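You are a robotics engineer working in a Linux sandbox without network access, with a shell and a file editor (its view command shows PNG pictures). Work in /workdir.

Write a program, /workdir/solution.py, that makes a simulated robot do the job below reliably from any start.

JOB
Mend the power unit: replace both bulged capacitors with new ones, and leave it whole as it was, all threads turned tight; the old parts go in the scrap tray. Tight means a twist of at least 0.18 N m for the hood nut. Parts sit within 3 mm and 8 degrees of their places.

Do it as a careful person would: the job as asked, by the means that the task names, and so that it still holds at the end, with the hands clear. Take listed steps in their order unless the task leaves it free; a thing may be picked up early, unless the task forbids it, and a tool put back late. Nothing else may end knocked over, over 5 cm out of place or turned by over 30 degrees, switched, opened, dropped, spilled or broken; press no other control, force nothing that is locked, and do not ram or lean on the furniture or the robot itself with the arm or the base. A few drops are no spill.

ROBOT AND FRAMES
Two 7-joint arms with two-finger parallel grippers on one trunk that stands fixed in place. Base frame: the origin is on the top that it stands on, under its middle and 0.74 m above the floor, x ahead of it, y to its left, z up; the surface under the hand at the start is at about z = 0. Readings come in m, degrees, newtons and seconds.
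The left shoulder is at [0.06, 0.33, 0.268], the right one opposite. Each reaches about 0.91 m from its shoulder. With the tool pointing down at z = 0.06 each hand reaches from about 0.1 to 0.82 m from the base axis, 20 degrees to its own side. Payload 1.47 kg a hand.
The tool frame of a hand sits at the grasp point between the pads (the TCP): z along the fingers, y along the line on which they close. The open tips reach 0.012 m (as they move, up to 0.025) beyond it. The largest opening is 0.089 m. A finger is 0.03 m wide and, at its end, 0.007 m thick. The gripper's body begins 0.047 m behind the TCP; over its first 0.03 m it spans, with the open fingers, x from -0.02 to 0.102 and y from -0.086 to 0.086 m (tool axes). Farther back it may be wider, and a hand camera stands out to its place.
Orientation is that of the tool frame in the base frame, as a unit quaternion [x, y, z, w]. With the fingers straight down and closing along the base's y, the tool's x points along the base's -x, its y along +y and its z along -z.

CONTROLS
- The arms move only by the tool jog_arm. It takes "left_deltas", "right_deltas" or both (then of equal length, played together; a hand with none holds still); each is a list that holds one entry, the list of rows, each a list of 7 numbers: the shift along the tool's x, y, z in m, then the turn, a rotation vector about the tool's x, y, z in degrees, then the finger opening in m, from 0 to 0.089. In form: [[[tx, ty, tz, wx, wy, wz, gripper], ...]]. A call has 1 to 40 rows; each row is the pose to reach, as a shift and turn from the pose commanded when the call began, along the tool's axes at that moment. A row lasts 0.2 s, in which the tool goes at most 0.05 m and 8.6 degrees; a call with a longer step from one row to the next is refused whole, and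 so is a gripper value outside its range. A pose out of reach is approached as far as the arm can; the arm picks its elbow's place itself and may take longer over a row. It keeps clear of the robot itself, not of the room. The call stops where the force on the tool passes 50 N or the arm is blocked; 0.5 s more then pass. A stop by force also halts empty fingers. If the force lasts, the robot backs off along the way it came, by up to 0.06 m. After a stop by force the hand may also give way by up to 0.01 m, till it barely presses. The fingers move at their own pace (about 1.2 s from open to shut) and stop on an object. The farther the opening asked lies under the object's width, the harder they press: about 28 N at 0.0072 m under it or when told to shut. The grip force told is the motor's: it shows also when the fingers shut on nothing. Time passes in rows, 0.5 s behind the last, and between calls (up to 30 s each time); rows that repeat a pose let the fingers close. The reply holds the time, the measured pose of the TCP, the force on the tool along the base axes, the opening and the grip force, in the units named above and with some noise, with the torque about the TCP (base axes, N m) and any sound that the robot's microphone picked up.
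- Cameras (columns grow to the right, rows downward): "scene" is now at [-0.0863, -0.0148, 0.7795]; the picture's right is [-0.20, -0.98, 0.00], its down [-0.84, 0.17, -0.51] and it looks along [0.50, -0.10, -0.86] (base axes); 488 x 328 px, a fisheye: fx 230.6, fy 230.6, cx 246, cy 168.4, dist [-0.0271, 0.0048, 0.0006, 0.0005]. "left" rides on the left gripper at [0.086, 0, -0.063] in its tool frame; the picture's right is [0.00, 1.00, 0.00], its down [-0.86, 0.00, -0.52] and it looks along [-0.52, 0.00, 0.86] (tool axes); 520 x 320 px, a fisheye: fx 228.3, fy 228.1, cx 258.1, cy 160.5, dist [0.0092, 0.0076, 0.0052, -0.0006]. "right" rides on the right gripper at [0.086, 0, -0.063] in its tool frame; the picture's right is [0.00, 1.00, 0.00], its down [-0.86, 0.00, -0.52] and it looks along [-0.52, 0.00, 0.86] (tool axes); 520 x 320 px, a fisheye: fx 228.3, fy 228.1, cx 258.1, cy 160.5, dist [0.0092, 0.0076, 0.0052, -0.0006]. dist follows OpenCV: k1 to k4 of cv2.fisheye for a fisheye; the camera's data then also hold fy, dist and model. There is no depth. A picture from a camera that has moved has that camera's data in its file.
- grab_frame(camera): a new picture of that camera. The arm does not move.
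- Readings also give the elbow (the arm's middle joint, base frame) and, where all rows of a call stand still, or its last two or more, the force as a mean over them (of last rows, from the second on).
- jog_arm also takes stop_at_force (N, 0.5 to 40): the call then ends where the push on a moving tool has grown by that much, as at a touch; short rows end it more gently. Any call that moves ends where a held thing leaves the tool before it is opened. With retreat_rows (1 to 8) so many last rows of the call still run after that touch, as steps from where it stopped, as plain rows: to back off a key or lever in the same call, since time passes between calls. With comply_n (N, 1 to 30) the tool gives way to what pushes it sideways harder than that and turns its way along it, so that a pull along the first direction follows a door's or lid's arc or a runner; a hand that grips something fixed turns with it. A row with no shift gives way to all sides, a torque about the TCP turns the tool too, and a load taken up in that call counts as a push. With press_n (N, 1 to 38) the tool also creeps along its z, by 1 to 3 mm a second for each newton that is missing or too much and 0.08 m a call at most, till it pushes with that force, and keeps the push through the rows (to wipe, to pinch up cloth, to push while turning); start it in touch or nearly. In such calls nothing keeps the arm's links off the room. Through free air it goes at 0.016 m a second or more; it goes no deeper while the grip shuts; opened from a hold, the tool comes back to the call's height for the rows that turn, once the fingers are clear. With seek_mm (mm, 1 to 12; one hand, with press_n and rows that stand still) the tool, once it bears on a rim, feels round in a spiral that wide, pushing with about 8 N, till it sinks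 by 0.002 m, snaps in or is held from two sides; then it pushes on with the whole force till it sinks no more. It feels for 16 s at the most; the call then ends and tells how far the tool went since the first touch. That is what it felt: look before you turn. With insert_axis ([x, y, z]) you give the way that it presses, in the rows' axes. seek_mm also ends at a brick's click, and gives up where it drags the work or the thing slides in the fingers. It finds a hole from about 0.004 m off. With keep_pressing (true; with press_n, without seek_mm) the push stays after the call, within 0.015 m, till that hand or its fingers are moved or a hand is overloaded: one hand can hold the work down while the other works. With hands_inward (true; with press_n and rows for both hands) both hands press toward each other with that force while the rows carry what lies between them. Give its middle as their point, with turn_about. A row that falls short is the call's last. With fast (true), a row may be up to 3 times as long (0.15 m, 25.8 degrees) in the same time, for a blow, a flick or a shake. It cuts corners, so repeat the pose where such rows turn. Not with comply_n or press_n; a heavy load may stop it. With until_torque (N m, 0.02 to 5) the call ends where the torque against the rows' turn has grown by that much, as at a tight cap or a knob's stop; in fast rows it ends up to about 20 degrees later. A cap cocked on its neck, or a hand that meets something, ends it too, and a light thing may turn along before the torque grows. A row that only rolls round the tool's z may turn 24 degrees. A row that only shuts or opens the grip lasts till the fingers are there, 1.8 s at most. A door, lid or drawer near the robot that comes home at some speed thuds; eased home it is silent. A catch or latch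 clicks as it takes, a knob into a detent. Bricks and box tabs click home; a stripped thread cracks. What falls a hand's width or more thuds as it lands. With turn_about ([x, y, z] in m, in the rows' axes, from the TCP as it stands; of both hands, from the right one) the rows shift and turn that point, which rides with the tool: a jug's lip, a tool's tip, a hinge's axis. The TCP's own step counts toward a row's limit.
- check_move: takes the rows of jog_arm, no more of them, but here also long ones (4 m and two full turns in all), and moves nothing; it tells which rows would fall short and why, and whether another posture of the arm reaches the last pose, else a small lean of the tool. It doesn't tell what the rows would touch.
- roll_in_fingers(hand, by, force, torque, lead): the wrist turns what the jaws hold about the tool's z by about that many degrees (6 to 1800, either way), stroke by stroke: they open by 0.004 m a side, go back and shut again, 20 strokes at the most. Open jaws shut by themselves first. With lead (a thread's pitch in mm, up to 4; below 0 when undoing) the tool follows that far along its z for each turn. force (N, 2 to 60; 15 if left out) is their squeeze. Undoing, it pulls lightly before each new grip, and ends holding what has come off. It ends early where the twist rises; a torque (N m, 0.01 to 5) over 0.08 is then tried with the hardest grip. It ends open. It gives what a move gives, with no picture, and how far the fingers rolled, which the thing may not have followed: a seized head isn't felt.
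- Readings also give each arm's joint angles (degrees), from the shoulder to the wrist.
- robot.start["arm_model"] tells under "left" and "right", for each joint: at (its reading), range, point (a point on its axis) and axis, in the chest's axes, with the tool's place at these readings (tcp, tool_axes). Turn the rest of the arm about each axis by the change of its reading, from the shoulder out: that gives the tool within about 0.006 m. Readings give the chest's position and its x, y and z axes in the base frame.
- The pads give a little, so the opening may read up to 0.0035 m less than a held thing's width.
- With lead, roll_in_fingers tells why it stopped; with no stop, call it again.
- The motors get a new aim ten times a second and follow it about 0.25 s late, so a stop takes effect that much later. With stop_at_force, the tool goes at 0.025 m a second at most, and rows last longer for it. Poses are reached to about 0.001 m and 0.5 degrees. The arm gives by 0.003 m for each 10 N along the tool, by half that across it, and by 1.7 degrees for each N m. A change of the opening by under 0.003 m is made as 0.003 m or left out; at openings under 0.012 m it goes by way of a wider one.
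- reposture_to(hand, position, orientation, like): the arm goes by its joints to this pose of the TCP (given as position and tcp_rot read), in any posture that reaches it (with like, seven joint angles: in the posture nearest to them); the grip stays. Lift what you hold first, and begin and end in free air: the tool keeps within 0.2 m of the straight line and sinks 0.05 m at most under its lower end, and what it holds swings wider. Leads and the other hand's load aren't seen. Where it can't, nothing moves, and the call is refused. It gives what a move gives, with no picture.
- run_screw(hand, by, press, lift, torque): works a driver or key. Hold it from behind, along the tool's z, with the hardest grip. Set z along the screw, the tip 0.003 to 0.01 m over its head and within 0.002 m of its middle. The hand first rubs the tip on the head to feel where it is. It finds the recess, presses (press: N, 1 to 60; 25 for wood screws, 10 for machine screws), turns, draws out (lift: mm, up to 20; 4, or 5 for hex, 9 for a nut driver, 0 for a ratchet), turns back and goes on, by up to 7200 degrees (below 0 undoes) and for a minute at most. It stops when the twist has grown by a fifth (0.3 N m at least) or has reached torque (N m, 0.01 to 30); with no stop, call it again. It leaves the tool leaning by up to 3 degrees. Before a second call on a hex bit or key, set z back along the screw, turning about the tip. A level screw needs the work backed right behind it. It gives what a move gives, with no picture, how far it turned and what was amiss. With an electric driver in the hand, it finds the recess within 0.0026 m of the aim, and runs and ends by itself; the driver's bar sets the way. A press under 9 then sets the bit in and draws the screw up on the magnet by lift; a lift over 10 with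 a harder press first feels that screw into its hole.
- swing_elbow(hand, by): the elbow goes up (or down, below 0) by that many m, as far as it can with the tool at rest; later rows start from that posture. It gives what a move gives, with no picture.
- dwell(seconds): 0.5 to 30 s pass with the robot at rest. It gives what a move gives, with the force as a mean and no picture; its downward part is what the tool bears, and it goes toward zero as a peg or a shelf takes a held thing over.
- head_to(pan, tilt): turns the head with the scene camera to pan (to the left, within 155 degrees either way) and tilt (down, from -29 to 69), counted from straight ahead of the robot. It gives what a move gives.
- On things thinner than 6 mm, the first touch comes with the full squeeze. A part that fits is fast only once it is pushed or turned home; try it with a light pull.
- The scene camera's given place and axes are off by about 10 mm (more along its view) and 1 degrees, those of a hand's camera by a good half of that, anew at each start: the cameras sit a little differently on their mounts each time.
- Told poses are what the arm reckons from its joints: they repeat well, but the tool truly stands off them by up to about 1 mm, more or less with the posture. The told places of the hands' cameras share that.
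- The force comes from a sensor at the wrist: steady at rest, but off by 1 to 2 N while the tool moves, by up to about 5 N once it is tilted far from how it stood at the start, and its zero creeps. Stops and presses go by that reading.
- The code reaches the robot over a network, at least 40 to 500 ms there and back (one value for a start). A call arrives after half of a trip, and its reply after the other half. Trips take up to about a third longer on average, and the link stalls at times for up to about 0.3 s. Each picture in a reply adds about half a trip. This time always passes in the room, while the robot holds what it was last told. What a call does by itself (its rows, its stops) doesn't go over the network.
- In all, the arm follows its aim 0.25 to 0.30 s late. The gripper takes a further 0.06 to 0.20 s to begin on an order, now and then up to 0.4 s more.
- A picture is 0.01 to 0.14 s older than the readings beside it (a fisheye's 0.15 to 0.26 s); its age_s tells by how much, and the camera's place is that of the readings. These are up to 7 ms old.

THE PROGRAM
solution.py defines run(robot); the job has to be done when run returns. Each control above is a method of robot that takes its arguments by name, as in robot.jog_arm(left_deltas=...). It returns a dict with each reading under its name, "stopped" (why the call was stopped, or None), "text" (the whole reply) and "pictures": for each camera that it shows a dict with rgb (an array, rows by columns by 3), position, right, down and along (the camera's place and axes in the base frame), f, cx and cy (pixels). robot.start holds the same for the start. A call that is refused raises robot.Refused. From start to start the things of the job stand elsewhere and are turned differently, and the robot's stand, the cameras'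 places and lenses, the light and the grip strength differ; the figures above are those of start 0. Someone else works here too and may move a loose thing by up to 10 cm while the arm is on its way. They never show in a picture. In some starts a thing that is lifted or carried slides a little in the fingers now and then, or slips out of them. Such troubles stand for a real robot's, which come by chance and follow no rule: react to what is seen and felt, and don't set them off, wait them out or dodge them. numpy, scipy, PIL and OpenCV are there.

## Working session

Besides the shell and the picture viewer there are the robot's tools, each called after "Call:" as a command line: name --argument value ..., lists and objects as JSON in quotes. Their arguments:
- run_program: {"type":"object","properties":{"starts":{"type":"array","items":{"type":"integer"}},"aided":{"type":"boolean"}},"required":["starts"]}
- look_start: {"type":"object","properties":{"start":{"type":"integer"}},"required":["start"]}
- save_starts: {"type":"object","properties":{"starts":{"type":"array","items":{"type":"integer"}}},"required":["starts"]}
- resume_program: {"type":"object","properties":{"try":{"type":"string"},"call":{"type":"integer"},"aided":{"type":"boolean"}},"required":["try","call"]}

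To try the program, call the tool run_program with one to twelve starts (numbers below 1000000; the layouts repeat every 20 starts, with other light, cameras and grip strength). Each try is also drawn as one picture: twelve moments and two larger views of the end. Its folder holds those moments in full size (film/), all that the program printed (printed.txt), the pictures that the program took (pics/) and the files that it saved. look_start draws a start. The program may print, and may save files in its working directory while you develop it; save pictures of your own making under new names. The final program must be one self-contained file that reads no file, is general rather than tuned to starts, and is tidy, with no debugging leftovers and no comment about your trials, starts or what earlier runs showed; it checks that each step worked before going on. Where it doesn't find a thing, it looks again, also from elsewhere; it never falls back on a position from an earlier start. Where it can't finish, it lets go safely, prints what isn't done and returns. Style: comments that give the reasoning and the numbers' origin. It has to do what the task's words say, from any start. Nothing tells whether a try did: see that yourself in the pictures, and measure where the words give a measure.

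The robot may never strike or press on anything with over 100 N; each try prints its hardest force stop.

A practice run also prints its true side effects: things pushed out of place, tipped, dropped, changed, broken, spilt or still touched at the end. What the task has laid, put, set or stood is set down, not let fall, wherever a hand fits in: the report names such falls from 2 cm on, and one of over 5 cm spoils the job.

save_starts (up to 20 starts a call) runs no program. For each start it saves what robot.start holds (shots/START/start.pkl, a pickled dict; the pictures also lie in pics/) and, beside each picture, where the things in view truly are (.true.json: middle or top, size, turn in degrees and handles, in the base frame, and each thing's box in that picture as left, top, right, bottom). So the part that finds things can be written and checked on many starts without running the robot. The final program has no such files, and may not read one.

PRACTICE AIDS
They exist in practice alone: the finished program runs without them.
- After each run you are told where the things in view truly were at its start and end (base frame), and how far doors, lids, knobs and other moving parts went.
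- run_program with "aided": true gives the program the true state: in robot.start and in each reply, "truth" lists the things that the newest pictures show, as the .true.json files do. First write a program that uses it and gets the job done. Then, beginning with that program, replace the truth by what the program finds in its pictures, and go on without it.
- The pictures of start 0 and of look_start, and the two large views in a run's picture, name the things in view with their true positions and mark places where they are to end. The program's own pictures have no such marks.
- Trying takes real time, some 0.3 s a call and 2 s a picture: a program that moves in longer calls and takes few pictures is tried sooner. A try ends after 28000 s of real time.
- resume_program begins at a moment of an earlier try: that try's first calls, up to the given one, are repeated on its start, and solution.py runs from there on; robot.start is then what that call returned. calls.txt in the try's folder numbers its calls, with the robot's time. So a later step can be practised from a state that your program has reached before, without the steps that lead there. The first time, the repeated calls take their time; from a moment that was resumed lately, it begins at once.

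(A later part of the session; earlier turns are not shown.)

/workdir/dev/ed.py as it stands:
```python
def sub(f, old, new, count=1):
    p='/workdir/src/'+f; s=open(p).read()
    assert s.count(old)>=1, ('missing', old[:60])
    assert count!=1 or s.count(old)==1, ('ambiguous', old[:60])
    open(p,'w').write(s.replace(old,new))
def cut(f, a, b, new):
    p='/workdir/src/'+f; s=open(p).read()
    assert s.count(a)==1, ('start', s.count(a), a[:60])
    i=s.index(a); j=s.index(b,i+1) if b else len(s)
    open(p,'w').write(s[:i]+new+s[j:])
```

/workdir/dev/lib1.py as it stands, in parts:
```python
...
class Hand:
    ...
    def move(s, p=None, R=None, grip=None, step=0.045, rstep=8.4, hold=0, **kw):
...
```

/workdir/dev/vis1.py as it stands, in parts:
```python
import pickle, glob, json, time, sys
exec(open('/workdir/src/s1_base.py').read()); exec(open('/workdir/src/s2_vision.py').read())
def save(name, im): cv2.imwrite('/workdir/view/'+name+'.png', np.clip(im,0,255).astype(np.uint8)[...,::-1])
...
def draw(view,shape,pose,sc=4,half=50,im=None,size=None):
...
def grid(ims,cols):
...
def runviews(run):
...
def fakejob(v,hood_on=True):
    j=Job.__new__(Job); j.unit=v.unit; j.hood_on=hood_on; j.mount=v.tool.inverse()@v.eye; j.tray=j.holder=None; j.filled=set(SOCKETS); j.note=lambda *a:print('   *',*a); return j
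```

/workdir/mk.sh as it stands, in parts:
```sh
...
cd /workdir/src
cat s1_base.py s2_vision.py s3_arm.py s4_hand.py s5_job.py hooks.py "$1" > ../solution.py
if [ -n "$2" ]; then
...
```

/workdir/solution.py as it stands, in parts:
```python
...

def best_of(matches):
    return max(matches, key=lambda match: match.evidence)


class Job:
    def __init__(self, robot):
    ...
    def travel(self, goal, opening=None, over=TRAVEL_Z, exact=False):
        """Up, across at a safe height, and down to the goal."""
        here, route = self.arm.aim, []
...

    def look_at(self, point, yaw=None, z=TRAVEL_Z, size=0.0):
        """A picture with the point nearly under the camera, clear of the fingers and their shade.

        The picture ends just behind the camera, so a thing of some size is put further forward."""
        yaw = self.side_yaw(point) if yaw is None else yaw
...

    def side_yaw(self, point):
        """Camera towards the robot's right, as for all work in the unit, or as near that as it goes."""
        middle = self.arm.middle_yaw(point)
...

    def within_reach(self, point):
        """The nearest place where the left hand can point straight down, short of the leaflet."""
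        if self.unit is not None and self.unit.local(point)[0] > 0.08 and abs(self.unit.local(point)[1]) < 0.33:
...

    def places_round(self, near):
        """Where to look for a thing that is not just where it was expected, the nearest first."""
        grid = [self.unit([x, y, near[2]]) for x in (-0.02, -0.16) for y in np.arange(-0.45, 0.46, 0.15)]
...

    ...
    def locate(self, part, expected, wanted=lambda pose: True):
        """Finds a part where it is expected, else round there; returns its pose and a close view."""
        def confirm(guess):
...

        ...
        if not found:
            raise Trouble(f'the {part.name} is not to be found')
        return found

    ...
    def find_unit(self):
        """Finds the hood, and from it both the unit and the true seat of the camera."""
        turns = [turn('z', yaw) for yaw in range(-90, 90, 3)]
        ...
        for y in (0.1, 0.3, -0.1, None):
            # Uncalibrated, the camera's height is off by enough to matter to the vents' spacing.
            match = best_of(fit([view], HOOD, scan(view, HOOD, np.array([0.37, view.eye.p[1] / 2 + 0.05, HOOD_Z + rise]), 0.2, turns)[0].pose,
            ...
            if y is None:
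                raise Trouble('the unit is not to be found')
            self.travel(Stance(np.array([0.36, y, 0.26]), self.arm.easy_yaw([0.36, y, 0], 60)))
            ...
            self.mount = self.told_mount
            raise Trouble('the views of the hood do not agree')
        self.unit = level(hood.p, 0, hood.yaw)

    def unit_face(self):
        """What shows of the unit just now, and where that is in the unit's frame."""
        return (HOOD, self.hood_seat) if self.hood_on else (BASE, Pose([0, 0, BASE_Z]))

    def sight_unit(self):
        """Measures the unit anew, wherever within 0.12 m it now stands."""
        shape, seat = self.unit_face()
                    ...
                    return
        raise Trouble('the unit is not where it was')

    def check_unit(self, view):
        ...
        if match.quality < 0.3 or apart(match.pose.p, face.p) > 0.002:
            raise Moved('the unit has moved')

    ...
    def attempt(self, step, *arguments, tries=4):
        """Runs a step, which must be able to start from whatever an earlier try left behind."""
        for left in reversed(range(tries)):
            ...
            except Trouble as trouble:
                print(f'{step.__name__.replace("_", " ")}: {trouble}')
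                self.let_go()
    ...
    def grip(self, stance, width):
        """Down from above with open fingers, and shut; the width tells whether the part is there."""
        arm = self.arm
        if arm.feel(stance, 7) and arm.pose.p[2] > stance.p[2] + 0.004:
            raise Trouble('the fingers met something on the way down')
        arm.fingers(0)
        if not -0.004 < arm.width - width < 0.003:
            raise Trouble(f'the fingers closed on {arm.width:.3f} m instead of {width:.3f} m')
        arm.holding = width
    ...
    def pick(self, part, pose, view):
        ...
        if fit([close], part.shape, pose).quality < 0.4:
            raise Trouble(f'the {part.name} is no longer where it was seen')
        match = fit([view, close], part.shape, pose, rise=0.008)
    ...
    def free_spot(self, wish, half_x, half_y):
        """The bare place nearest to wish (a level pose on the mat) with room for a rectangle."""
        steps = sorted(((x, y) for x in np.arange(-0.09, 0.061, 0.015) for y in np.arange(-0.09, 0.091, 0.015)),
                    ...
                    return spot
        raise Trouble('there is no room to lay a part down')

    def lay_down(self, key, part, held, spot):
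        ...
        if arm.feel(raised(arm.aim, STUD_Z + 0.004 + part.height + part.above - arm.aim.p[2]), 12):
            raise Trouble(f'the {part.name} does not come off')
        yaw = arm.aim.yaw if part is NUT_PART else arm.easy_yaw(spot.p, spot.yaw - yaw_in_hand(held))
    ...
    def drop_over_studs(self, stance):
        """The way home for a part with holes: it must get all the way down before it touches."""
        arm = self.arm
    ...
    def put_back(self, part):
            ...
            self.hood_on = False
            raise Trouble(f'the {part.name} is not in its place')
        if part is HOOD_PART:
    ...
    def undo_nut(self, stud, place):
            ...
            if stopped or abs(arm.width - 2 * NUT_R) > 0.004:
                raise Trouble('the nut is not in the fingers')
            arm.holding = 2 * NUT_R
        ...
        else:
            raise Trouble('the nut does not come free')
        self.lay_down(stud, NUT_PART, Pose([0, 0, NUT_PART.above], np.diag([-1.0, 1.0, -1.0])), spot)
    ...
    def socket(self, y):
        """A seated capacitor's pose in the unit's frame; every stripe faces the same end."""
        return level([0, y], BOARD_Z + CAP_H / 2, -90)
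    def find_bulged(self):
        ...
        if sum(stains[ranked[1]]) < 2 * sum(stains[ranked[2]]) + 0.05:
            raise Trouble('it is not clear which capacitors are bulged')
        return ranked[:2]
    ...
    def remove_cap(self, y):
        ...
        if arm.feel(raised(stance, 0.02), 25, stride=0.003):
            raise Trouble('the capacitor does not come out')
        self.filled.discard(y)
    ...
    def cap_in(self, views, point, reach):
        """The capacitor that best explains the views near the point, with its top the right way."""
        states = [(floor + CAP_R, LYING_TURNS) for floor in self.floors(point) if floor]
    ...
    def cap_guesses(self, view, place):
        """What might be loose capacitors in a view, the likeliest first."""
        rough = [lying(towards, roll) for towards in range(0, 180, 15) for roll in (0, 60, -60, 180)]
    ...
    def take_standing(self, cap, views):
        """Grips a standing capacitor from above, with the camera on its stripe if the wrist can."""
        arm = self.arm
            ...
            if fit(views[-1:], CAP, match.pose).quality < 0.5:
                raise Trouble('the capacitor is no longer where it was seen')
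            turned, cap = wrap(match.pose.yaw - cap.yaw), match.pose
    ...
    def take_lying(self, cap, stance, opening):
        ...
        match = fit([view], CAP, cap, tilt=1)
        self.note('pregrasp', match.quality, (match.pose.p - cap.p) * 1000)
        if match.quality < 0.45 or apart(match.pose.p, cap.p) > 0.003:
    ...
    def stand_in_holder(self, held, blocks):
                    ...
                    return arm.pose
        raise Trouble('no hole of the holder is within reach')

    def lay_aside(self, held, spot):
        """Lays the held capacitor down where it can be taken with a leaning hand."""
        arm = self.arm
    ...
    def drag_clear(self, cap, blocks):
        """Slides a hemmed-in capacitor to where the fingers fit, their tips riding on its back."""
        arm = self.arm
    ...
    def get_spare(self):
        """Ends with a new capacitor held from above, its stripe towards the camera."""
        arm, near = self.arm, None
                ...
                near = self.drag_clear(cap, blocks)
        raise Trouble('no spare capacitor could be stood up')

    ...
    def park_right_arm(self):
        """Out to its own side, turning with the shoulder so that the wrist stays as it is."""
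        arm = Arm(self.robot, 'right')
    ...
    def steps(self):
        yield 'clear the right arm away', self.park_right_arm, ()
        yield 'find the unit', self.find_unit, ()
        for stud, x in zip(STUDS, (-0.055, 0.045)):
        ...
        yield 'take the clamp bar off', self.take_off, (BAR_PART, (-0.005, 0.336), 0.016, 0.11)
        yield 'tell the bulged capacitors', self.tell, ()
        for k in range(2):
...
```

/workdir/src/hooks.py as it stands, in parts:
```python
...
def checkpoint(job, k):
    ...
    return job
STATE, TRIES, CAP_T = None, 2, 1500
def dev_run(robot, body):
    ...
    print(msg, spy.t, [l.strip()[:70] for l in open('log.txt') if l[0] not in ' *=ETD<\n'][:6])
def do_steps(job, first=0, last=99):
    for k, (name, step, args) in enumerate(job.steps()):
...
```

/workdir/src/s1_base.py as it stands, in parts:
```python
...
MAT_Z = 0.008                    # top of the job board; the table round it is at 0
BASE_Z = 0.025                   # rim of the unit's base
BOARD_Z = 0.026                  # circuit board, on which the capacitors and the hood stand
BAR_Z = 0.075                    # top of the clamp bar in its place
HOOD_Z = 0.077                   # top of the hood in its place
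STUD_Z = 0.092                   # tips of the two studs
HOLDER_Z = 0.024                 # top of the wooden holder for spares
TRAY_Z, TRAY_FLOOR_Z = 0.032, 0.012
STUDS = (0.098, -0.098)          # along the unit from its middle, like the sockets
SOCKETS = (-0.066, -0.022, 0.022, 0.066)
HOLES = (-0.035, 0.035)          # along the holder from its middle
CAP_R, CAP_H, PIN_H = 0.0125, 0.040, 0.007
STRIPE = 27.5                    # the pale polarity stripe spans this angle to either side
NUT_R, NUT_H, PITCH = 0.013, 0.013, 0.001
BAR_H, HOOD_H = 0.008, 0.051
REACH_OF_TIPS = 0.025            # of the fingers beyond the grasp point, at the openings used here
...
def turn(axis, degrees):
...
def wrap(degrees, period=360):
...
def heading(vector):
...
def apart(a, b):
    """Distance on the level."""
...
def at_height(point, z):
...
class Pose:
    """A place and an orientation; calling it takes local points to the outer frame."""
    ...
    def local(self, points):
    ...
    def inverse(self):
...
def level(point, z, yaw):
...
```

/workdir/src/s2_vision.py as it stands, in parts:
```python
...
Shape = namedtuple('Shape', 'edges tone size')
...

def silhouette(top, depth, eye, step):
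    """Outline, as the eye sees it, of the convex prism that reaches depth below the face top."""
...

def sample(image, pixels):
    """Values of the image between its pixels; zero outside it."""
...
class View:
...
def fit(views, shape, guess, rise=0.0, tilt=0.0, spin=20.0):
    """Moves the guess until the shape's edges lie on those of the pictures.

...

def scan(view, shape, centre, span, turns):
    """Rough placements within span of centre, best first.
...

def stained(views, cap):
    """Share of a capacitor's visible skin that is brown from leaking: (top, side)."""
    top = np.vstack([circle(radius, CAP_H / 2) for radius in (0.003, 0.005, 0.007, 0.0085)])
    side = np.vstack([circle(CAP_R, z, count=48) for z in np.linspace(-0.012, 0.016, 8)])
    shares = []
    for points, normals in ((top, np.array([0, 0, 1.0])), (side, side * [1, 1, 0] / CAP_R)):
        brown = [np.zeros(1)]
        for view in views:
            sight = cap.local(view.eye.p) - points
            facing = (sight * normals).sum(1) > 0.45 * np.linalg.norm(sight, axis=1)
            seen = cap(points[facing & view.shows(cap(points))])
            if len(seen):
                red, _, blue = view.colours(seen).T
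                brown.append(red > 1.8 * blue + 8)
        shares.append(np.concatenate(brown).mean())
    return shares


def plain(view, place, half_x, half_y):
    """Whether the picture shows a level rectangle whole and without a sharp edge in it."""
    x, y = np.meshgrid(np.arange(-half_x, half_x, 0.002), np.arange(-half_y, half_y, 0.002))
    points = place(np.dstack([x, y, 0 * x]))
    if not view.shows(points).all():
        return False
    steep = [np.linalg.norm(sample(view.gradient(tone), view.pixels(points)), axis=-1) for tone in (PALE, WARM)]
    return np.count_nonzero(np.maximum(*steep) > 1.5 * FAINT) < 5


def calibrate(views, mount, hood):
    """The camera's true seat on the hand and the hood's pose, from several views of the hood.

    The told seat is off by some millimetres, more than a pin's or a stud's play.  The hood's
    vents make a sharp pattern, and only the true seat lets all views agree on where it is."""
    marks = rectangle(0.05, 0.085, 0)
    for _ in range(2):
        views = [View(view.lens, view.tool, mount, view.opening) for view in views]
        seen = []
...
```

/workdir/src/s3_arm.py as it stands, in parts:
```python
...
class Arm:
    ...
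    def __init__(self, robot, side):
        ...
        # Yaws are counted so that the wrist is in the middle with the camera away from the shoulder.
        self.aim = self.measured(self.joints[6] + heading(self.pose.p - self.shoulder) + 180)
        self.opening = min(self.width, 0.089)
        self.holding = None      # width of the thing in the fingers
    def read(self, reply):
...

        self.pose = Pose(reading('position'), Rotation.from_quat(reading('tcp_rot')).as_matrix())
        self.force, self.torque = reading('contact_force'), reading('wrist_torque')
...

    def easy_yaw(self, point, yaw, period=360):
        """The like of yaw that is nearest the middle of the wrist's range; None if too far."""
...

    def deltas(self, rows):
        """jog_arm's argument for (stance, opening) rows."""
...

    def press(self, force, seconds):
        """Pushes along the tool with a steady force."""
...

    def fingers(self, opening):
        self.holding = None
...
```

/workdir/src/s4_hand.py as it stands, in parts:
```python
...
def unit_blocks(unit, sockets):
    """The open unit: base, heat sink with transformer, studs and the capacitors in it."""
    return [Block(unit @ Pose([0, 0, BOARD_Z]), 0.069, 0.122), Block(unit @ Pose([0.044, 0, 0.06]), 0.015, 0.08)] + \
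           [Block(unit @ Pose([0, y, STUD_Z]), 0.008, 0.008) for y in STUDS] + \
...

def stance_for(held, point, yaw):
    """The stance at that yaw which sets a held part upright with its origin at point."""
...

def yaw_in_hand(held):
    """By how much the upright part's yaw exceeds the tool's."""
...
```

View /workdir/view/a.png

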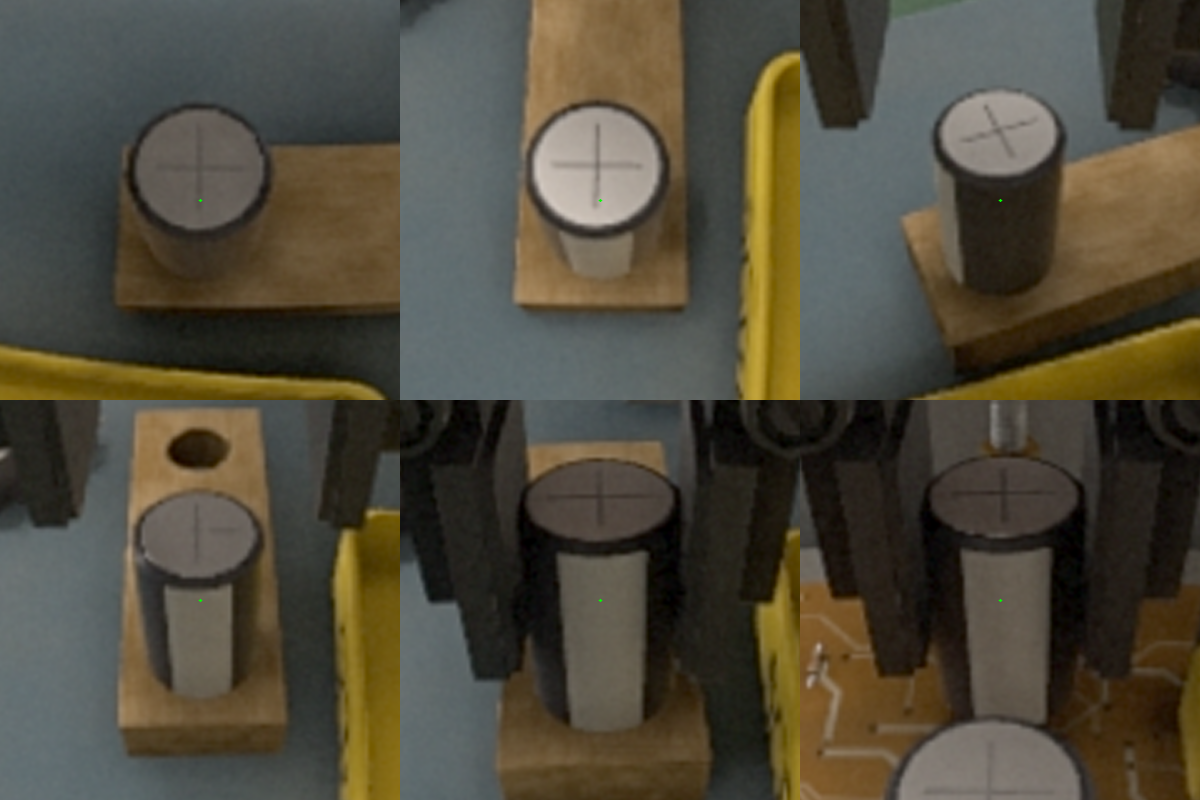

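```bash
cd /workdir; cat > dev/t1.py <<'E'
exec(open('/workdir/dev/vis1.py').read())
V=runviews('016_start41')
ims=[]
for n in (113,127,135,175,94,96):
    v=V[n]; c=np.array([0.397,-0.241,0.02]) if n>100 else v.unit([0,0,0.05])
    ims.append(draw(v,Shape(lambda e:np.zeros((1,2,3)),PALE,0),Pose(c),half=110,size=400))
save('a',grid(ims,3))
for t in V[175].truth: print(t)
E
python3 dev/t1.py | cut -c1-220
```

```text
{'name': 'vented hood', 'centre': [0.394, 0.254, 0.043], 'size': [0.228, 0.126, 0.071], 'yaw': 0.0, 'tilt': 0, 'foot_top_z': [0.008, 0.079]}
{'name': 'capacitor', 'centre': [0.269, -0.131, 0.02], 'size': [0.025, 0.025, 0.047], 'yaw': -45.0, 'tilt': 90, 'foot_top_z': [0.006, 0.035]}
{'name': 'capacitor', 'centre': [0.399, 0.072, 0.043], 'size': [0.025, 0.025, 0.047], 'yaw': -90.0, 'tilt': 0, 'foot_top_z': [0.019, 0.066]}
{'name': 'capacitor', 'centre': [0.399, 0.115, 0.043], 'size': [0.025, 0.025, 0.047], 'yaw': -90.0, 'tilt': 1, 'foot_top_z': [0.019, 0.067]}
{'name': 'capacitor', 'centre': [0.399, -0.016, 0.043], 'size': [0.025, 0.025, 0.047], 'yaw': -90.0, 'tilt': 0, 'foot_top_z': [0.019, 0.066]}
{'name': 'hood nut', 'centre': [0.345, 0.345, 0.015], 'size': [0.026, 0.026, 0.013], 'yaw': 79.0, 'tilt': 0, 'foot_top_z': [0.008, 0.021]}
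{'name': 'hood nut', 'centre': [0.445, 0.345, 0.015], 'size': [0.026, 0.026, 0.013], 'yaw': 0.0, 'tilt': 0, 'foot_top_z': [0.008, 0.021]}
{'name': 'bulged capacitor', 'centre': [0.421, -0.213, 0.031], 'size': [0.025, 0.025, 0.047], 'yaw': -91.0, 'tilt': 56, 'foot_top_z': [0.005, 0.056]}
{'name': 'bulged capacitor', 'centre': [0.417, -0.265, 0.031], 'size': [0.025, 0.025, 0.047], 'yaw': -90.0, 'tilt': 55, 'foot_top_z': [0.007, 0.055]}
{'name': 'scrap', 'top': [0.397, -0.24, 0.012], 'size': [0.124, 0.09], 'yaw': -95.0}
{'name': 'scrap tray', 'centre': [0.397, -0.24, 0.02], 'size': [0.13, 0.096, 0.024], 'yaw': -95.0, 'tilt': 0, 'foot_top_z': [0.008, 0.032]}
{'name': 'power unit', 'centre': [0.399, 0.05, 0.05], 'size': [0.244, 0.138, 0.084], 'yaw': -90.0, 'tilt': 0, 'foot_top_z': [0.008, 0.092]}
{'name': 'power job board', 'centre': [0.474, 0.05, 0.012], 'size': [0.72, 0.53, 0.024], 'yaw': -90.0, 'tilt': 0, 'foot_top_z': [0.0, 0.024]}
{'name': 'power unit leaflet', 'centre': [0.635, 0.05, 0.141], 'size': [0.42, 0.193, 0.265], 'yaw': -90.0, 'tilt': 0, 'foot_top_z': [0.008, 0.273]}
{'name': 'screen cloth', 'centre': [0.293, -0.736, 0.02], 'corners': [[0.359, -0.81, 0.006], [0.305, -0.608, 0.013], [0.177, -0.691, 0.001], [0.224, -0.81, 0.001]], 'top_z': 0.078, 'own_corners': [[0.177, -0.691, 0.001],
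{'name': 'caddy leaflet', 'centre': [0.529, -0.6, 0.133], 'size': [0.42, 0.193, 0.265], 'yaw': -90.0, 'tilt': 0, 'foot_top_z': [0.0, 0.265]}
```

View /workdir/view/a.png

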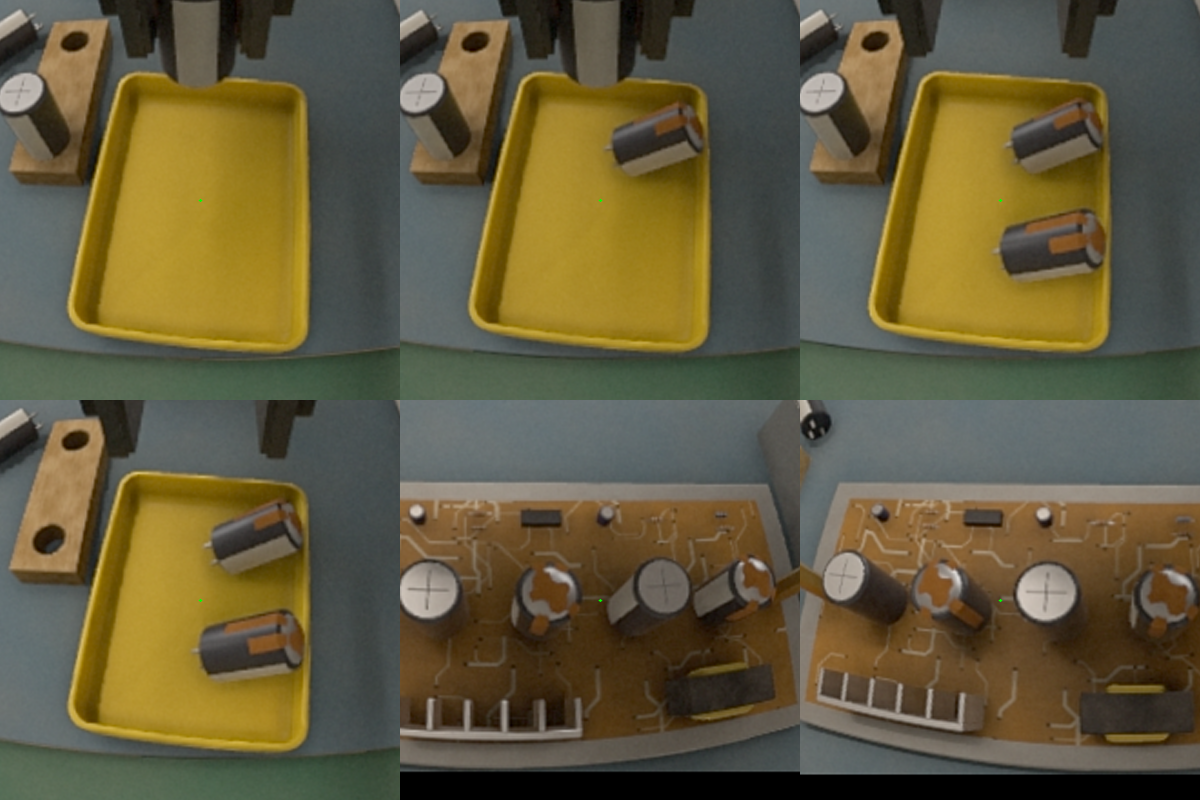

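```bash
cd /workdir; cp -r src src_bak1; cat > /tmp/e.py <<'E'
import sys; sys.path.insert(0,'/workdir/dev')
from ed import *
cut('s2_vision.py','def stained(views, cap):','def plain(', '''def stained(views, cap):
    """Share of a capacitor's top that is brown from leaking: 0.6 if it is bulged, else none."""
    top = cap(np.vstack([circle(radius, CAP_H / 2) for radius in (0.003, 0.005, 0.007, 0.0085)]))
    brown = []
    for view in views:
        sight = view.eye.p - top.mean(0)
        if sight @ cap.R[:, 2] > 0.3 * np.linalg.norm(sight):
            red, _, blue = view.colours(top).T
            brown.extend((red > 1.8 * blue + 8)[view.shows(top)])
    return np.mean(brown) if brown else 0.0


def stripe_heading(views, cap):
    """Which way a standing capacitor's stripe faces; if no view shows it, away from them all."""
    ring = circle(CAP_R, 0, count=120)
    skin = cap.p + ring + np.linspace(-0.012, 0.012, 5)[:, None, None] * cap.R[:, 2]
    votes = np.zeros(len(ring))
    for view in views:
        sight = view.eye.p - skin
        facing = view.shows(skin) & ((sight * ring).sum(-1) > 0.15 * CAP_R * np.linalg.norm(sight, axis=-1))
        if facing.any():
            # The stripe is over twice as bright as the body, which is most of what is seen.
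            bright = view.colours(skin).min(-1)
            votes += (facing * np.clip(bright / (np.percentile(bright[facing], 25) + 5) - 1.5, -0.5, 0.5)).sum(0)
    angles = heading(ring.T)
    gaps = np.abs(wrap(angles[:, None] - angles))
    return angles[np.argmax(((gaps < STRIPE) + 0.02 * (1 - gaps / 180)) @ votes)]


def covered(view, place, half_x, half_y):
    """Share of a rectangle on the tray's floor where something hides its yellow."""
    red, green, blue = view.colours(place(lattice(half_x, half_y))).T
    return np.mean(np.minimum(red, 1.25 * green) < 2 * blue + 8)


''')
sub('s2_vision.py','''    x, y = np.meshgrid(np.arange(-half_x, half_x, 0.002), np.arange(-half_y, half_y, 0.002))
    points = place(np.dstack([x, y, 0 * x]))
''','''    points = place(lattice(half_x, half_y))
''')
sub('s2_vision.py','''def silhouette(top''','''def lattice(half_x, half_y):
    x, y = np.meshgrid(np.arange(-half_x, half_x, 0.002), np.arange(-half_y, half_y, 0.002))
    return np.dstack([x, y, 0 * x])


def silhouette(top''')
sub('s2_vision.py','''def scan(view''','''def triangulate(views, shape, guess):
    """Fits a shape to several views, its height being unsure along the first one's line of sight."""
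    sight = (guess.p - views[0].eye.p) / (guess.p[2] - views[0].eye.p[2])
    return best_of(fit(views, shape, Pose(guess.p + rise * sight, guess.R), rise=0.004) for rise in np.linspace(-0.008, 0.008, 5))


def scan(view''')
sub('s2_vision.py','''def sample(image''','''def best_of(matches):
    return max(matches, key=lambda match: match.evidence)


def sample(image''')
sub('s3_arm.py','''        self.aim = self.measured(self.joints[6] + heading(self.pose.p - self.shoulder) + 180)
''','''        self.aim = self.measured(self.joints[6] + heading(self.pose.p - self.shoulder) + 180)._replace(lean=0.0)
''')
cut('s3_arm.py','    def easy_yaw(','    def deltas(','''    def easy_yaw(self, point, yaw, period=360, spread=WRIST_RANGE):
        """The like of yaw that is nearest the middle of the wrist's range, or as near as it goes."""
        middle = self.middle_yaw(point)
        return middle + np.clip(wrap(yaw - middle, period), -spread, spread)

''')
cut('s3_arm.py','    def press(self','    def fingers(','''    def press(self, force, seconds, **options):
        """Pushes along the tool with a steady force."""
        self.play([(self.aim, self.opening)] * round(seconds / 0.2), press_n=force, **options)
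        self.aim = self.measured(self.aim.yaw)._replace(lean=self.aim.lean)

''')
cut('s4_hand.py','def stance_for(','def yaw_in_hand(','''def stance_for(held, point, yaw, lean=None):
    """The stance at that yaw which has a held part's origin at point; without a lean, upright."""
    if lean is None:
        lean = np.degrees(np.arctan2(held.R[0, 2], -held.R[2, 2]))
        lean = lean if abs(lean) > 0.7 else 0.0
    return Stance(point - tool_pose(Stance(np.zeros(3), yaw, lean))(held.p), yaw, lean)


''')
sub('s4_hand.py','''    return [Block(unit @ Pose([0, 0, BOARD_Z]), 0.069, 0.122),''','''    return [Block(unit @ Pose([0, 0, BOARD_Z - 0.002]), 0.069, 0.122),''')
E
python3 /tmp/e.py
cat > src/s5_job.py <<'E'
# ---------------------------------------------------------------------------- the job

# A part that is looked for.  height: of its top over what it lies on; step: between the yaws
# that a search tries.  If it comes off the unit, also seat: its top's pose there; above: of the
# grasp point over its top; width: between the shut fingers; opening: of the fingers as they come
# down round it; rest: where it waits, on the free left of the mat; room: half size needed there.
Part = namedtuple('Part', 'name shape height step seat above width opening rest room', defaults=[None] * 6)
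NUTS = [Part(name, NUT, NUT_H, 180, Pose([0, stud, HOOD_Z + NUT_H]), 0.0145, 2 * NUT_R, 0.040, (x, 0.296), (0.022, 0.022))
        for name, stud, x in zip(('left nut', 'right nut'), STUDS, (-0.055, 0.045))]
HOOD_PART = Part('hood', HOOD, HOOD_H, 3, Pose([0, 0, HOOD_Z]), 0.028, 0.016, 0.040, (-0.005, 0.205), (0.066, 0.117))
BAR_PART = Part('clamp bar', BAR, BAR_H, 2, Pose([0, 0, BAR_Z]), 0.0187, 0.016, 0.032, (-0.005, 0.336), (0.016, 0.11))
TRAY_PART = Part('tray', TRAY, TRAY_Z - MAT_Z, 5)
HOLDER_PART = Part('holder', HOLDER, HOLDER_Z - MAT_Z, 5)

TRAVEL_Z = 0.135                 # keeps the fingertips 13 mm over the handle, the highest thing
THREAD = 0.006                   # length over which a nut engages
STROKE = 270.0                   # of the wrist, when it turns a nut
TIGHT = 0.30                     # N m aimed at: the 0.18 asked for, with room for the sensor's error
CAP_ABOVE = 0.022                # grasp point over a standing capacitor's middle
LYING_TURNS = [lying(towards, roll) for towards in range(0, 180, 10) for roll in (0, 25, -25, 55, -55, 90, -90, 180)]
STANDING_TURNS = [turn('z', yaw) for yaw in range(0, 360, 15)]
# Where to try if a part does not go in: twice at the aim, then round it by about a hole's play.
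NUDGES = [np.zeros(3)] * 2 + [turn('z', angle) @ [0.0013, 0, 0] for angle in (0, 180, 90, 270)]


def camera_pose(picture):
    u, _, vt = np.linalg.svd(np.column_stack([picture['right'], picture['down'], picture['along']]))
    return Pose(picture['position'], u @ vt)


def stands(cap):
    return abs(cap.R[2, 2]) > 0.7


class Job:
    def __init__(self, robot):
        self.robot, self.arm = robot, Arm(robot, 'left')
        self.told_mount = self.arm.pose.inverse() @ camera_pose(robot.start['pictures']['left'])
        self.mount = self.told_mount
        self.unit = None         # level pose at table height; y runs along the row of sockets
        self.site = None         # where the unit first stood; the mat and the leaflet go by this
        self.hood_seat = HOOD_PART.seat                                 # in the unit's frame
        self.filled, self.bulged = set(SOCKETS), []
        self.tray = self.holder = None
        self.scrapped = 0.0      # share of the tray's floor that was covered at the last count
        self.loose = {}          # last known pose of each part that is off its seat, by name
        self.load = self.held = None                                    # name, and pose in the tool's frame
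        self.haven = None        # (point, yaw) where the load can be put back

    # ------------------------------------------------------------------------ looking

    def look(self):
        picture = self.robot.grab_frame(camera='left')['pictures']['left']
        return View(picture, camera_pose(picture) @ self.told_mount.inverse(), self.mount, self.arm.width)

    def travel(self, goal, opening=None, over=TRAVEL_Z, exact=False):
        """Up, across at a safe height, and down to the goal."""
        here, route = self.arm.aim, []
        if here.p[2] < over - 0.002:
            route.append(here._replace(p=at_height(here.p, over)))
        across = [at_height(end.p, max(over, end.p[2])) for end in (here, goal)]
        if self.site and apart(*across) > 0.12:
            # The leaflet stands 0.14 m behind the unit's middle: stay in front of it.
            for end, stance in zip(across, (here, goal)):
                if self.site.local(end)[0] > 0.07:
                    route.append(stance._replace(p=self.site([0.05, *self.site.local(end)[1:]])))
        route.append(goal._replace(p=across[1]))
        if goal.p[2] < over:
            route.append(goal)
        self.arm.go(*route, opening=opening, exact=exact)

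    def look_at(self, point, yaw=None, z=TRAVEL_Z, size=0.0):
        """A picture with the point nearly under the camera, clear of the fingers and their shade.

        The picture ends just behind the camera, so a thing of some size is put further forward."""
        yaw = self.side_yaw(point) if yaw is None else yaw
        height = z + 0.063 - point[2]
        ahead = turn('z', yaw) @ [0.086 - max(0.22 * height, size - 0.2 * height), 0, 0]
        self.travel(Stance(self.within_reach(at_height(point, z) + ahead), yaw))
        return self.look()

    def side_yaw(self, point):
        """Camera towards the robot's right, as for all work in the unit, or as near that as it goes."""
        return self.arm.easy_yaw(point, self.site.yaw + 90, spread=120)

    def within_reach(self, point):
        """The nearest place where the left hand can point straight down, short of the leaflet."""
        x, y, z = self.site.local(point)
        if x > 0.08 and abs(y) < 0.33:
            point = self.site([0.08, y, z])
        out = (point - self.arm.shoulder) * [1, 1, 0]
        return point + out * (np.clip(np.linalg.norm(out), 0.23, 0.68) / np.linalg.norm(out) - 1)

    def places_round(self, near):
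        """Where to look for a thing that is not just where it was expected, the nearest first."""
        grid = [self.site([x, y, near[2]]) for x in (-0.02, -0.16) for y in np.arange(-0.45, 0.46, 0.15)]
        places = [near + self.site.R @ [0, y, 0] for y in (0, -0.1, 0.1)] + sorted(grid, key=lambda p: apart(p, near))
        return [place for place in places if apart(self.within_reach(place), place) < 0.1]

    def over_unit(self, point, margin=0.006):
        return np.all(np.abs(self.unit.local(point)[:2]) < np.add([0.069, 0.122], margin))

    def floors(self, point, margin):
        """Heights that a thing within margin of the point can rest on."""
        x, y, _ = self.site.local(point)
        heights = [MAT_Z] + [0.0] * int(x < -0.19 + margin or abs(y) > 0.36 - margin)
        if self.over_unit(point, margin):
            heights += [BOARD_Z, BOARD_Z + CAP_H] if HOOD_PART.name in self.loose else [HOOD_Z]
        return heights

    def known_pose(self, part):
        return self.loose.get(part.name) or self.unit @ part.seat

    def locate(self, part, expected):
        """Finds a part where it is expected, else round there; returns its pose and a close view."""
        twins = [self.known_pose(nut) for nut in NUTS if part.shape is NUT and nut is not part]

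        def wanted(match, quality):
            return match.quality > quality and all(apart(match.pose.p, twin.p) > 0.02 for twin in twins)

        def confirm(guess):
            view = self.look_at(guess.p, z=max(TRAVEL_Z, guess.p[2] + 0.09), size=part.shape.size)
            match = refine(view, part.shape, guess, rise=0.05 * part.shape.size)
            if match.quality < 0.7:                                     # it may lie askew on something
                match = fit([view], part.shape, match.pose, rise=0.01, tilt=8)
            self.note('locate', part.name, match.quality, match.pose.p * 1000, match.pose.yaw)
            if wanted(match, 0.7):
                return match.pose @ Pose(R=turn('z', 180 * round(wrap(expected.yaw - match.pose.yaw) / 180))), view

        found = confirm(expected)
        turns = [turn('z', yaw) for yaw in range(0, 180, part.step)]
        for place in [] if found else self.places_round(expected.p):
            view = self.look_at(place, z=0.18, size=0.08)
            guesses = [fit([view], part.shape, match.pose, rise=0.004) for floor in self.floors(place, 0.15)
                       for match in scan(view, part.shape, at_height(place, floor + part.height), 0.15, turns)[:3]]
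            for match in sorted((match for match in guesses if wanted(match, 0.5)), key=lambda match: -match.quality)[:2]:
                found = found or confirm(match.pose)
            if found:
                break
        if not found:
            raise Trouble(f'the {part.name} is not to be found')
        return found

    def locate_tray(self):
        """The first guess, here and for the holder, is its usual place on the mat."""
        pose, view = self.locate(TRAY_PART, self.tray or self.site @ Pose([0, -0.28, TRAY_Z]))
        self.tray = level(pose.p, pose.p[2], pose.yaw)
        return view

    def locate_holder(self):
        pose, view = self.locate(HOLDER_PART, self.holder or self.site @ Pose([-0.08, -0.225, HOLDER_Z]))
        self.holder = level(pose.p, min(self.floors(pose.p, 0.02), key=lambda z: abs(z + HOLDER_PART.height - pose.p[2]))
                            + HOLDER_PART.height, pose.yaw)
        return view

    def blocks(self):
        blocks = unit_blocks(self.unit, self.filled) + (tray_blocks(self.tray) if self.tray else [])
        return blocks + ([Block(self.holder, 0.018, 0.053)] if self.holder else [])

    def note(self, *words):
        pass

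    # ------------------------------------------------------------------------ the unit

    def find_unit(self):
        """Finds the hood, and from it both the unit and the true seat of the camera."""
        turns = [turn('z', yaw) for yaw in range(-90, 90, 3)]
        for y in (0.12, 0.28, -0.04):
            self.travel(Stance(np.array([0.36, y, 0.27]), 180.0))
            view = self.look()
            # Uncalibrated, the camera's height is off by enough to matter to the vents' spacing.
            rough = [scan(view, HOOD, np.array([0.37, y, HOOD_Z + rise]), 0.16, turns)[0] for rise in (-0.01, 0, 0.01)]
            match = best_of(fit([view], HOOD, guess.pose, rise=0.02, tilt=3) for guess in rough)
            self.note('hood', match.quality, match.pose.p * 1000, match.pose.yaw)
            if match.quality > 0.65:
                break
        else:
            raise Trouble('the unit is not to be found')
        hood = level(match.pose.p, HOOD_Z, wrap(match.pose.yaw, 180))
        views = []
        for x, y, yaw in ((0, 0, 255), (-0.03, 0.05, 180), (-0.03, -0.05, 180), (-0.04, 0, 90), (0.04, 0, 90)):
            self.travel(Stance(hood([x, y, 0.095]), hood.yaw + yaw))
            views.append(self.look())
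        mount, hood, misfit = calibrate(views, self.mount, hood)
        self.note('calibrated', misfit, hood.p * 1000, hood.yaw, (mount.p - self.mount.p) * 1000)
        if misfit > 0.7:                                                # pixels; 0.2 to 0.4 is usual
            raise Trouble('the views of the hood do not agree')
        self.mount = mount
        self.unit = self.site = level(hood.p, 0, hood.yaw)

    def unit_face(self):
        """What shows of the unit just now, and where that is in the unit's frame."""
        return (BASE, Pose([0, 0, BASE_Z])) if HOOD_PART.name in self.loose else (HOOD, self.hood_seat)

    def sight_unit(self):
        """Measures the unit anew, wherever within 0.12 m it now stands."""
        shape, seat = self.unit_face()
        for rise in (0.13, 0.17, 0.13):
            face = self.unit @ seat
            view = self.look_at(face.p, 90 + self.unit.yaw, face.p[2] + rise, shape.size)
            match = refine(view, shape, face, rise=0)
            self.note('sight', match.quality, (match.pose.p - face.p) * 1000, match.pose.yaw - face.yaw)
            if match.quality < 0.6:
                turns = [face.R @ turn('z', yaw) for yaw in range(-45, 46, 3)]
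                match = best_of(fit([view], shape, guess.pose) for guess in search(view, shape, face.p, 0.12, turns))
            if match.quality > 0.45:
                self.unit = match.pose @ seat.inverse()
                if match.quality > 0.55 and apart(match.pose.p, face.p) < 0.015:
                    return
        raise Trouble('the unit is not where it was')

    def check_unit(self, view):
        """Makes sure from a close view that the unit has not been moved, and follows a small shift."""
        shape, seat = self.unit_face()
        face = self.unit @ seat
        match = fit([view], shape, face, spin=2)
        shift = apart(match.pose.p, face.p)
        self.note('unit', match.quality, (match.pose.p - face.p) * 1000, match.pose.yaw - face.yaw)
        if match.quality < 0.25 or shift > 0.0025:
            raise Moved('the unit has moved')
        if match.quality > 0.5 and shift > 0.001:                       # less is within the view's error
            self.unit = match.pose @ seat.inverse()

    # ------------------------------------------------------------------------ taking and laying down

    def grip(self, name, pose, stance, width):
        """Down from above with open fingers, and shut; the width tells whether the part is there."""
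        arm = self.arm
        if arm.feel(stance, 7) and arm.pose.p[2] > stance.p[2] + 0.004:
            raise Trouble('the fingers met something on the way down')
        arm.fingers(0)
        if not -0.004 < arm.width - width < 0.003:
            raise Trouble(f'the fingers closed on {arm.width:.3f} m instead of {width:.3f} m')
        arm.holding, self.load, self.haven = width, name, None
        self.held = arm.pose.inverse() @ pose
        self.held.p[1] = 0                                              # the closing fingers centre it

    def recheck(self, shape, view):
        """Finds the load in a picture: it may have slid or swung between the fingers."""
        guess = view.tool @ self.held
        guess = search(view, shape, guess.p, 0.008, [guess.R @ turn('z', yaw) for yaw in (0, -2, 2, -4, 4)])[0].pose
        match = fit([view], shape, guess)
        free = fit([view], shape, match.pose, rise=0.004, tilt=4)
        now, slid = (view.tool.inverse() @ m.pose for m in (match, free))
        self.note('held', match.quality, now.p * 1000, yaw_in_hand(now), 'was', self.held.p * 1000, yaw_in_hand(self.held),
                  'free', free.quality, slid.p * 1000, slid.R[:2, 2] * 57.3)
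        # Height and tilt are less sure from one view, so they count only if they clearly fit better.
        if free.quality > match.quality + 0.12:
            match = free
        if match.quality < 0.4:
            raise Trouble(f'the {self.load} does not sit in the fingers as it should')
        self.held = view.tool.inverse() @ match.pose

    def pick(self, part, pose, view):
        """Takes hold of a located part by its middle."""
        def grasp():
            yaw = self.side_yaw(pose.p) if part.shape is NUT else self.arm.easy_yaw(pose.p, pose.yaw + 90, 180)
            return Stance(pose.p + [0, 0, part.above], yaw)

        first = grasp()
        self.travel(raised(first, 0.04), part.opening)
        close = self.look()
        match = triangulate([view, close], part.shape, pose)
        self.note('pick', part.name, match.quality, match.pose.p * 1000, match.pose.yaw)
        # Someone may have moved it since the last picture.
        if fit([close], part.shape, match.pose).quality < 0.4 or match.quality < 0.5:
            raise Trouble(f'the {part.name} is no longer where it was seen')
        pose = match.pose
        stance = grasp()._replace(yaw=first.yaw + wrap(grasp().yaw - first.yaw, 180))
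        self.arm.go(raised(stance, 0.025), exact=True)
        self.grip(part.name, pose, stance, part.width)

    def lower(self, stance, depth=0.004):
        """Lowers the load till it rests, at most depth under the stance; returns how much too high."""
        self.arm.feel(raised(stance, -depth), 3.5, stride=0.002)
        return self.arm.pose.p[2] - stance.p[2]

    def release(self, opening, rise=0.05):
        """Opens the fingers and lifts them clear; returns where the load was left."""
        pose = self.arm.pose @ self.held
        self.load = None
        self.arm.fingers(opening)
        self.arm.go(raised(self.arm.aim, rise))
        return pose

    def let_go(self):
        """After trouble: sets the load down, where it came from if it can, and lifts the hand clear."""
        arm = self.arm
        try:
            if arm.holding and self.haven:
                self.travel(raised(stance_for(self.held, *self.haven), 0.014), over=0.185)
            if arm.holding:
                arm.feel(arm.aim._replace(p=at_height(arm.aim.p, 0.02)), 4, stride=0.003)
        except Trouble as trouble:
            print(f'setting down: {trouble}')
        if self.load:
            self.loose[self.load], self.load = arm.pose @ self.held, None
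        if arm.opening == 0:
            arm.fingers(min(arm.width + 0.010, 0.089))
        if arm.aim.p[2] < TRAVEL_Z:
            arm.go(arm.aim._replace(p=at_height(arm.aim.p, TRAVEL_Z)))
        if arm.aim.lean:
            arm.go(arm.aim._replace(lean=0.0))

    def free_spot(self, wish, half_x, half_y):
        """The bare place nearest to wish (a level pose on the mat) with room for a rectangle."""
        steps = sorted(((x, y) for x in np.arange(-0.09, 0.061, 0.015) for y in np.arange(-0.09, 0.091, 0.015)),
                       key=lambda step: np.hypot(*step))
        for yaw in (90, 180):
            view = self.look_at(wish.p, self.site.yaw + yaw, 0.22)
            for x, y in steps:
                spot = Pose(wish.p + self.site.R @ [x, y, 0], wish.R)
                if apart(self.within_reach(spot.p), spot.p) < 0.001 and plain(view, spot, half_x, half_y) \
                        and clearance(spot(rectangle(half_x, half_y, 0)), self.blocks()) > 0:
                    return spot
        raise Trouble('there is no room to lay a part down')

    # ------------------------------------------------------------------------ nuts, hood and bar

    def seated(self, part, pose):
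        """A nut counts as soon as it is on its stud."""
        offset = self.unit.local(pose.p) - part.seat.p
        if part.shape is NUT:
            return np.hypot(*offset[:2]) < 0.005
        return np.linalg.norm(offset) < 0.003 and abs(wrap(pose.yaw - self.unit.yaw, 180)) < 2

    def take_off(self, part):
        """Moves a part from the unit to a bare place on the mat, turned across the unit's row."""
        arm = self.arm
        spot = self.free_spot(self.site @ level(part.rest, MAT_Z, 90), *part.room)
        pose = self.known_pose(part)
        if part.name in self.loose or part.shape is not NUT:
            pose, view = self.locate(part, pose)
        if not self.over_unit(pose.p) and pose.p[2] < MAT_Z + part.height + 0.004:
            self.loose[part.name] = pose                                # it fell, and lies well enough
            return
        if part.shape is NUT and self.seated(part, pose):
            self.unscrew(part)
        else:
            self.pick(part, pose, view)
        clear = STUD_Z + 0.004 + part.height + part.above
        if arm.feel(raised(arm.aim, max(clear - arm.aim.p[2], 0.005)), 12):
            raise Trouble(f'the {part.name} does not come off')
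        yaw = self.side_yaw(spot.p) if part.shape is NUT else arm.easy_yaw(spot.p, spot.yaw - yaw_in_hand(self.held))
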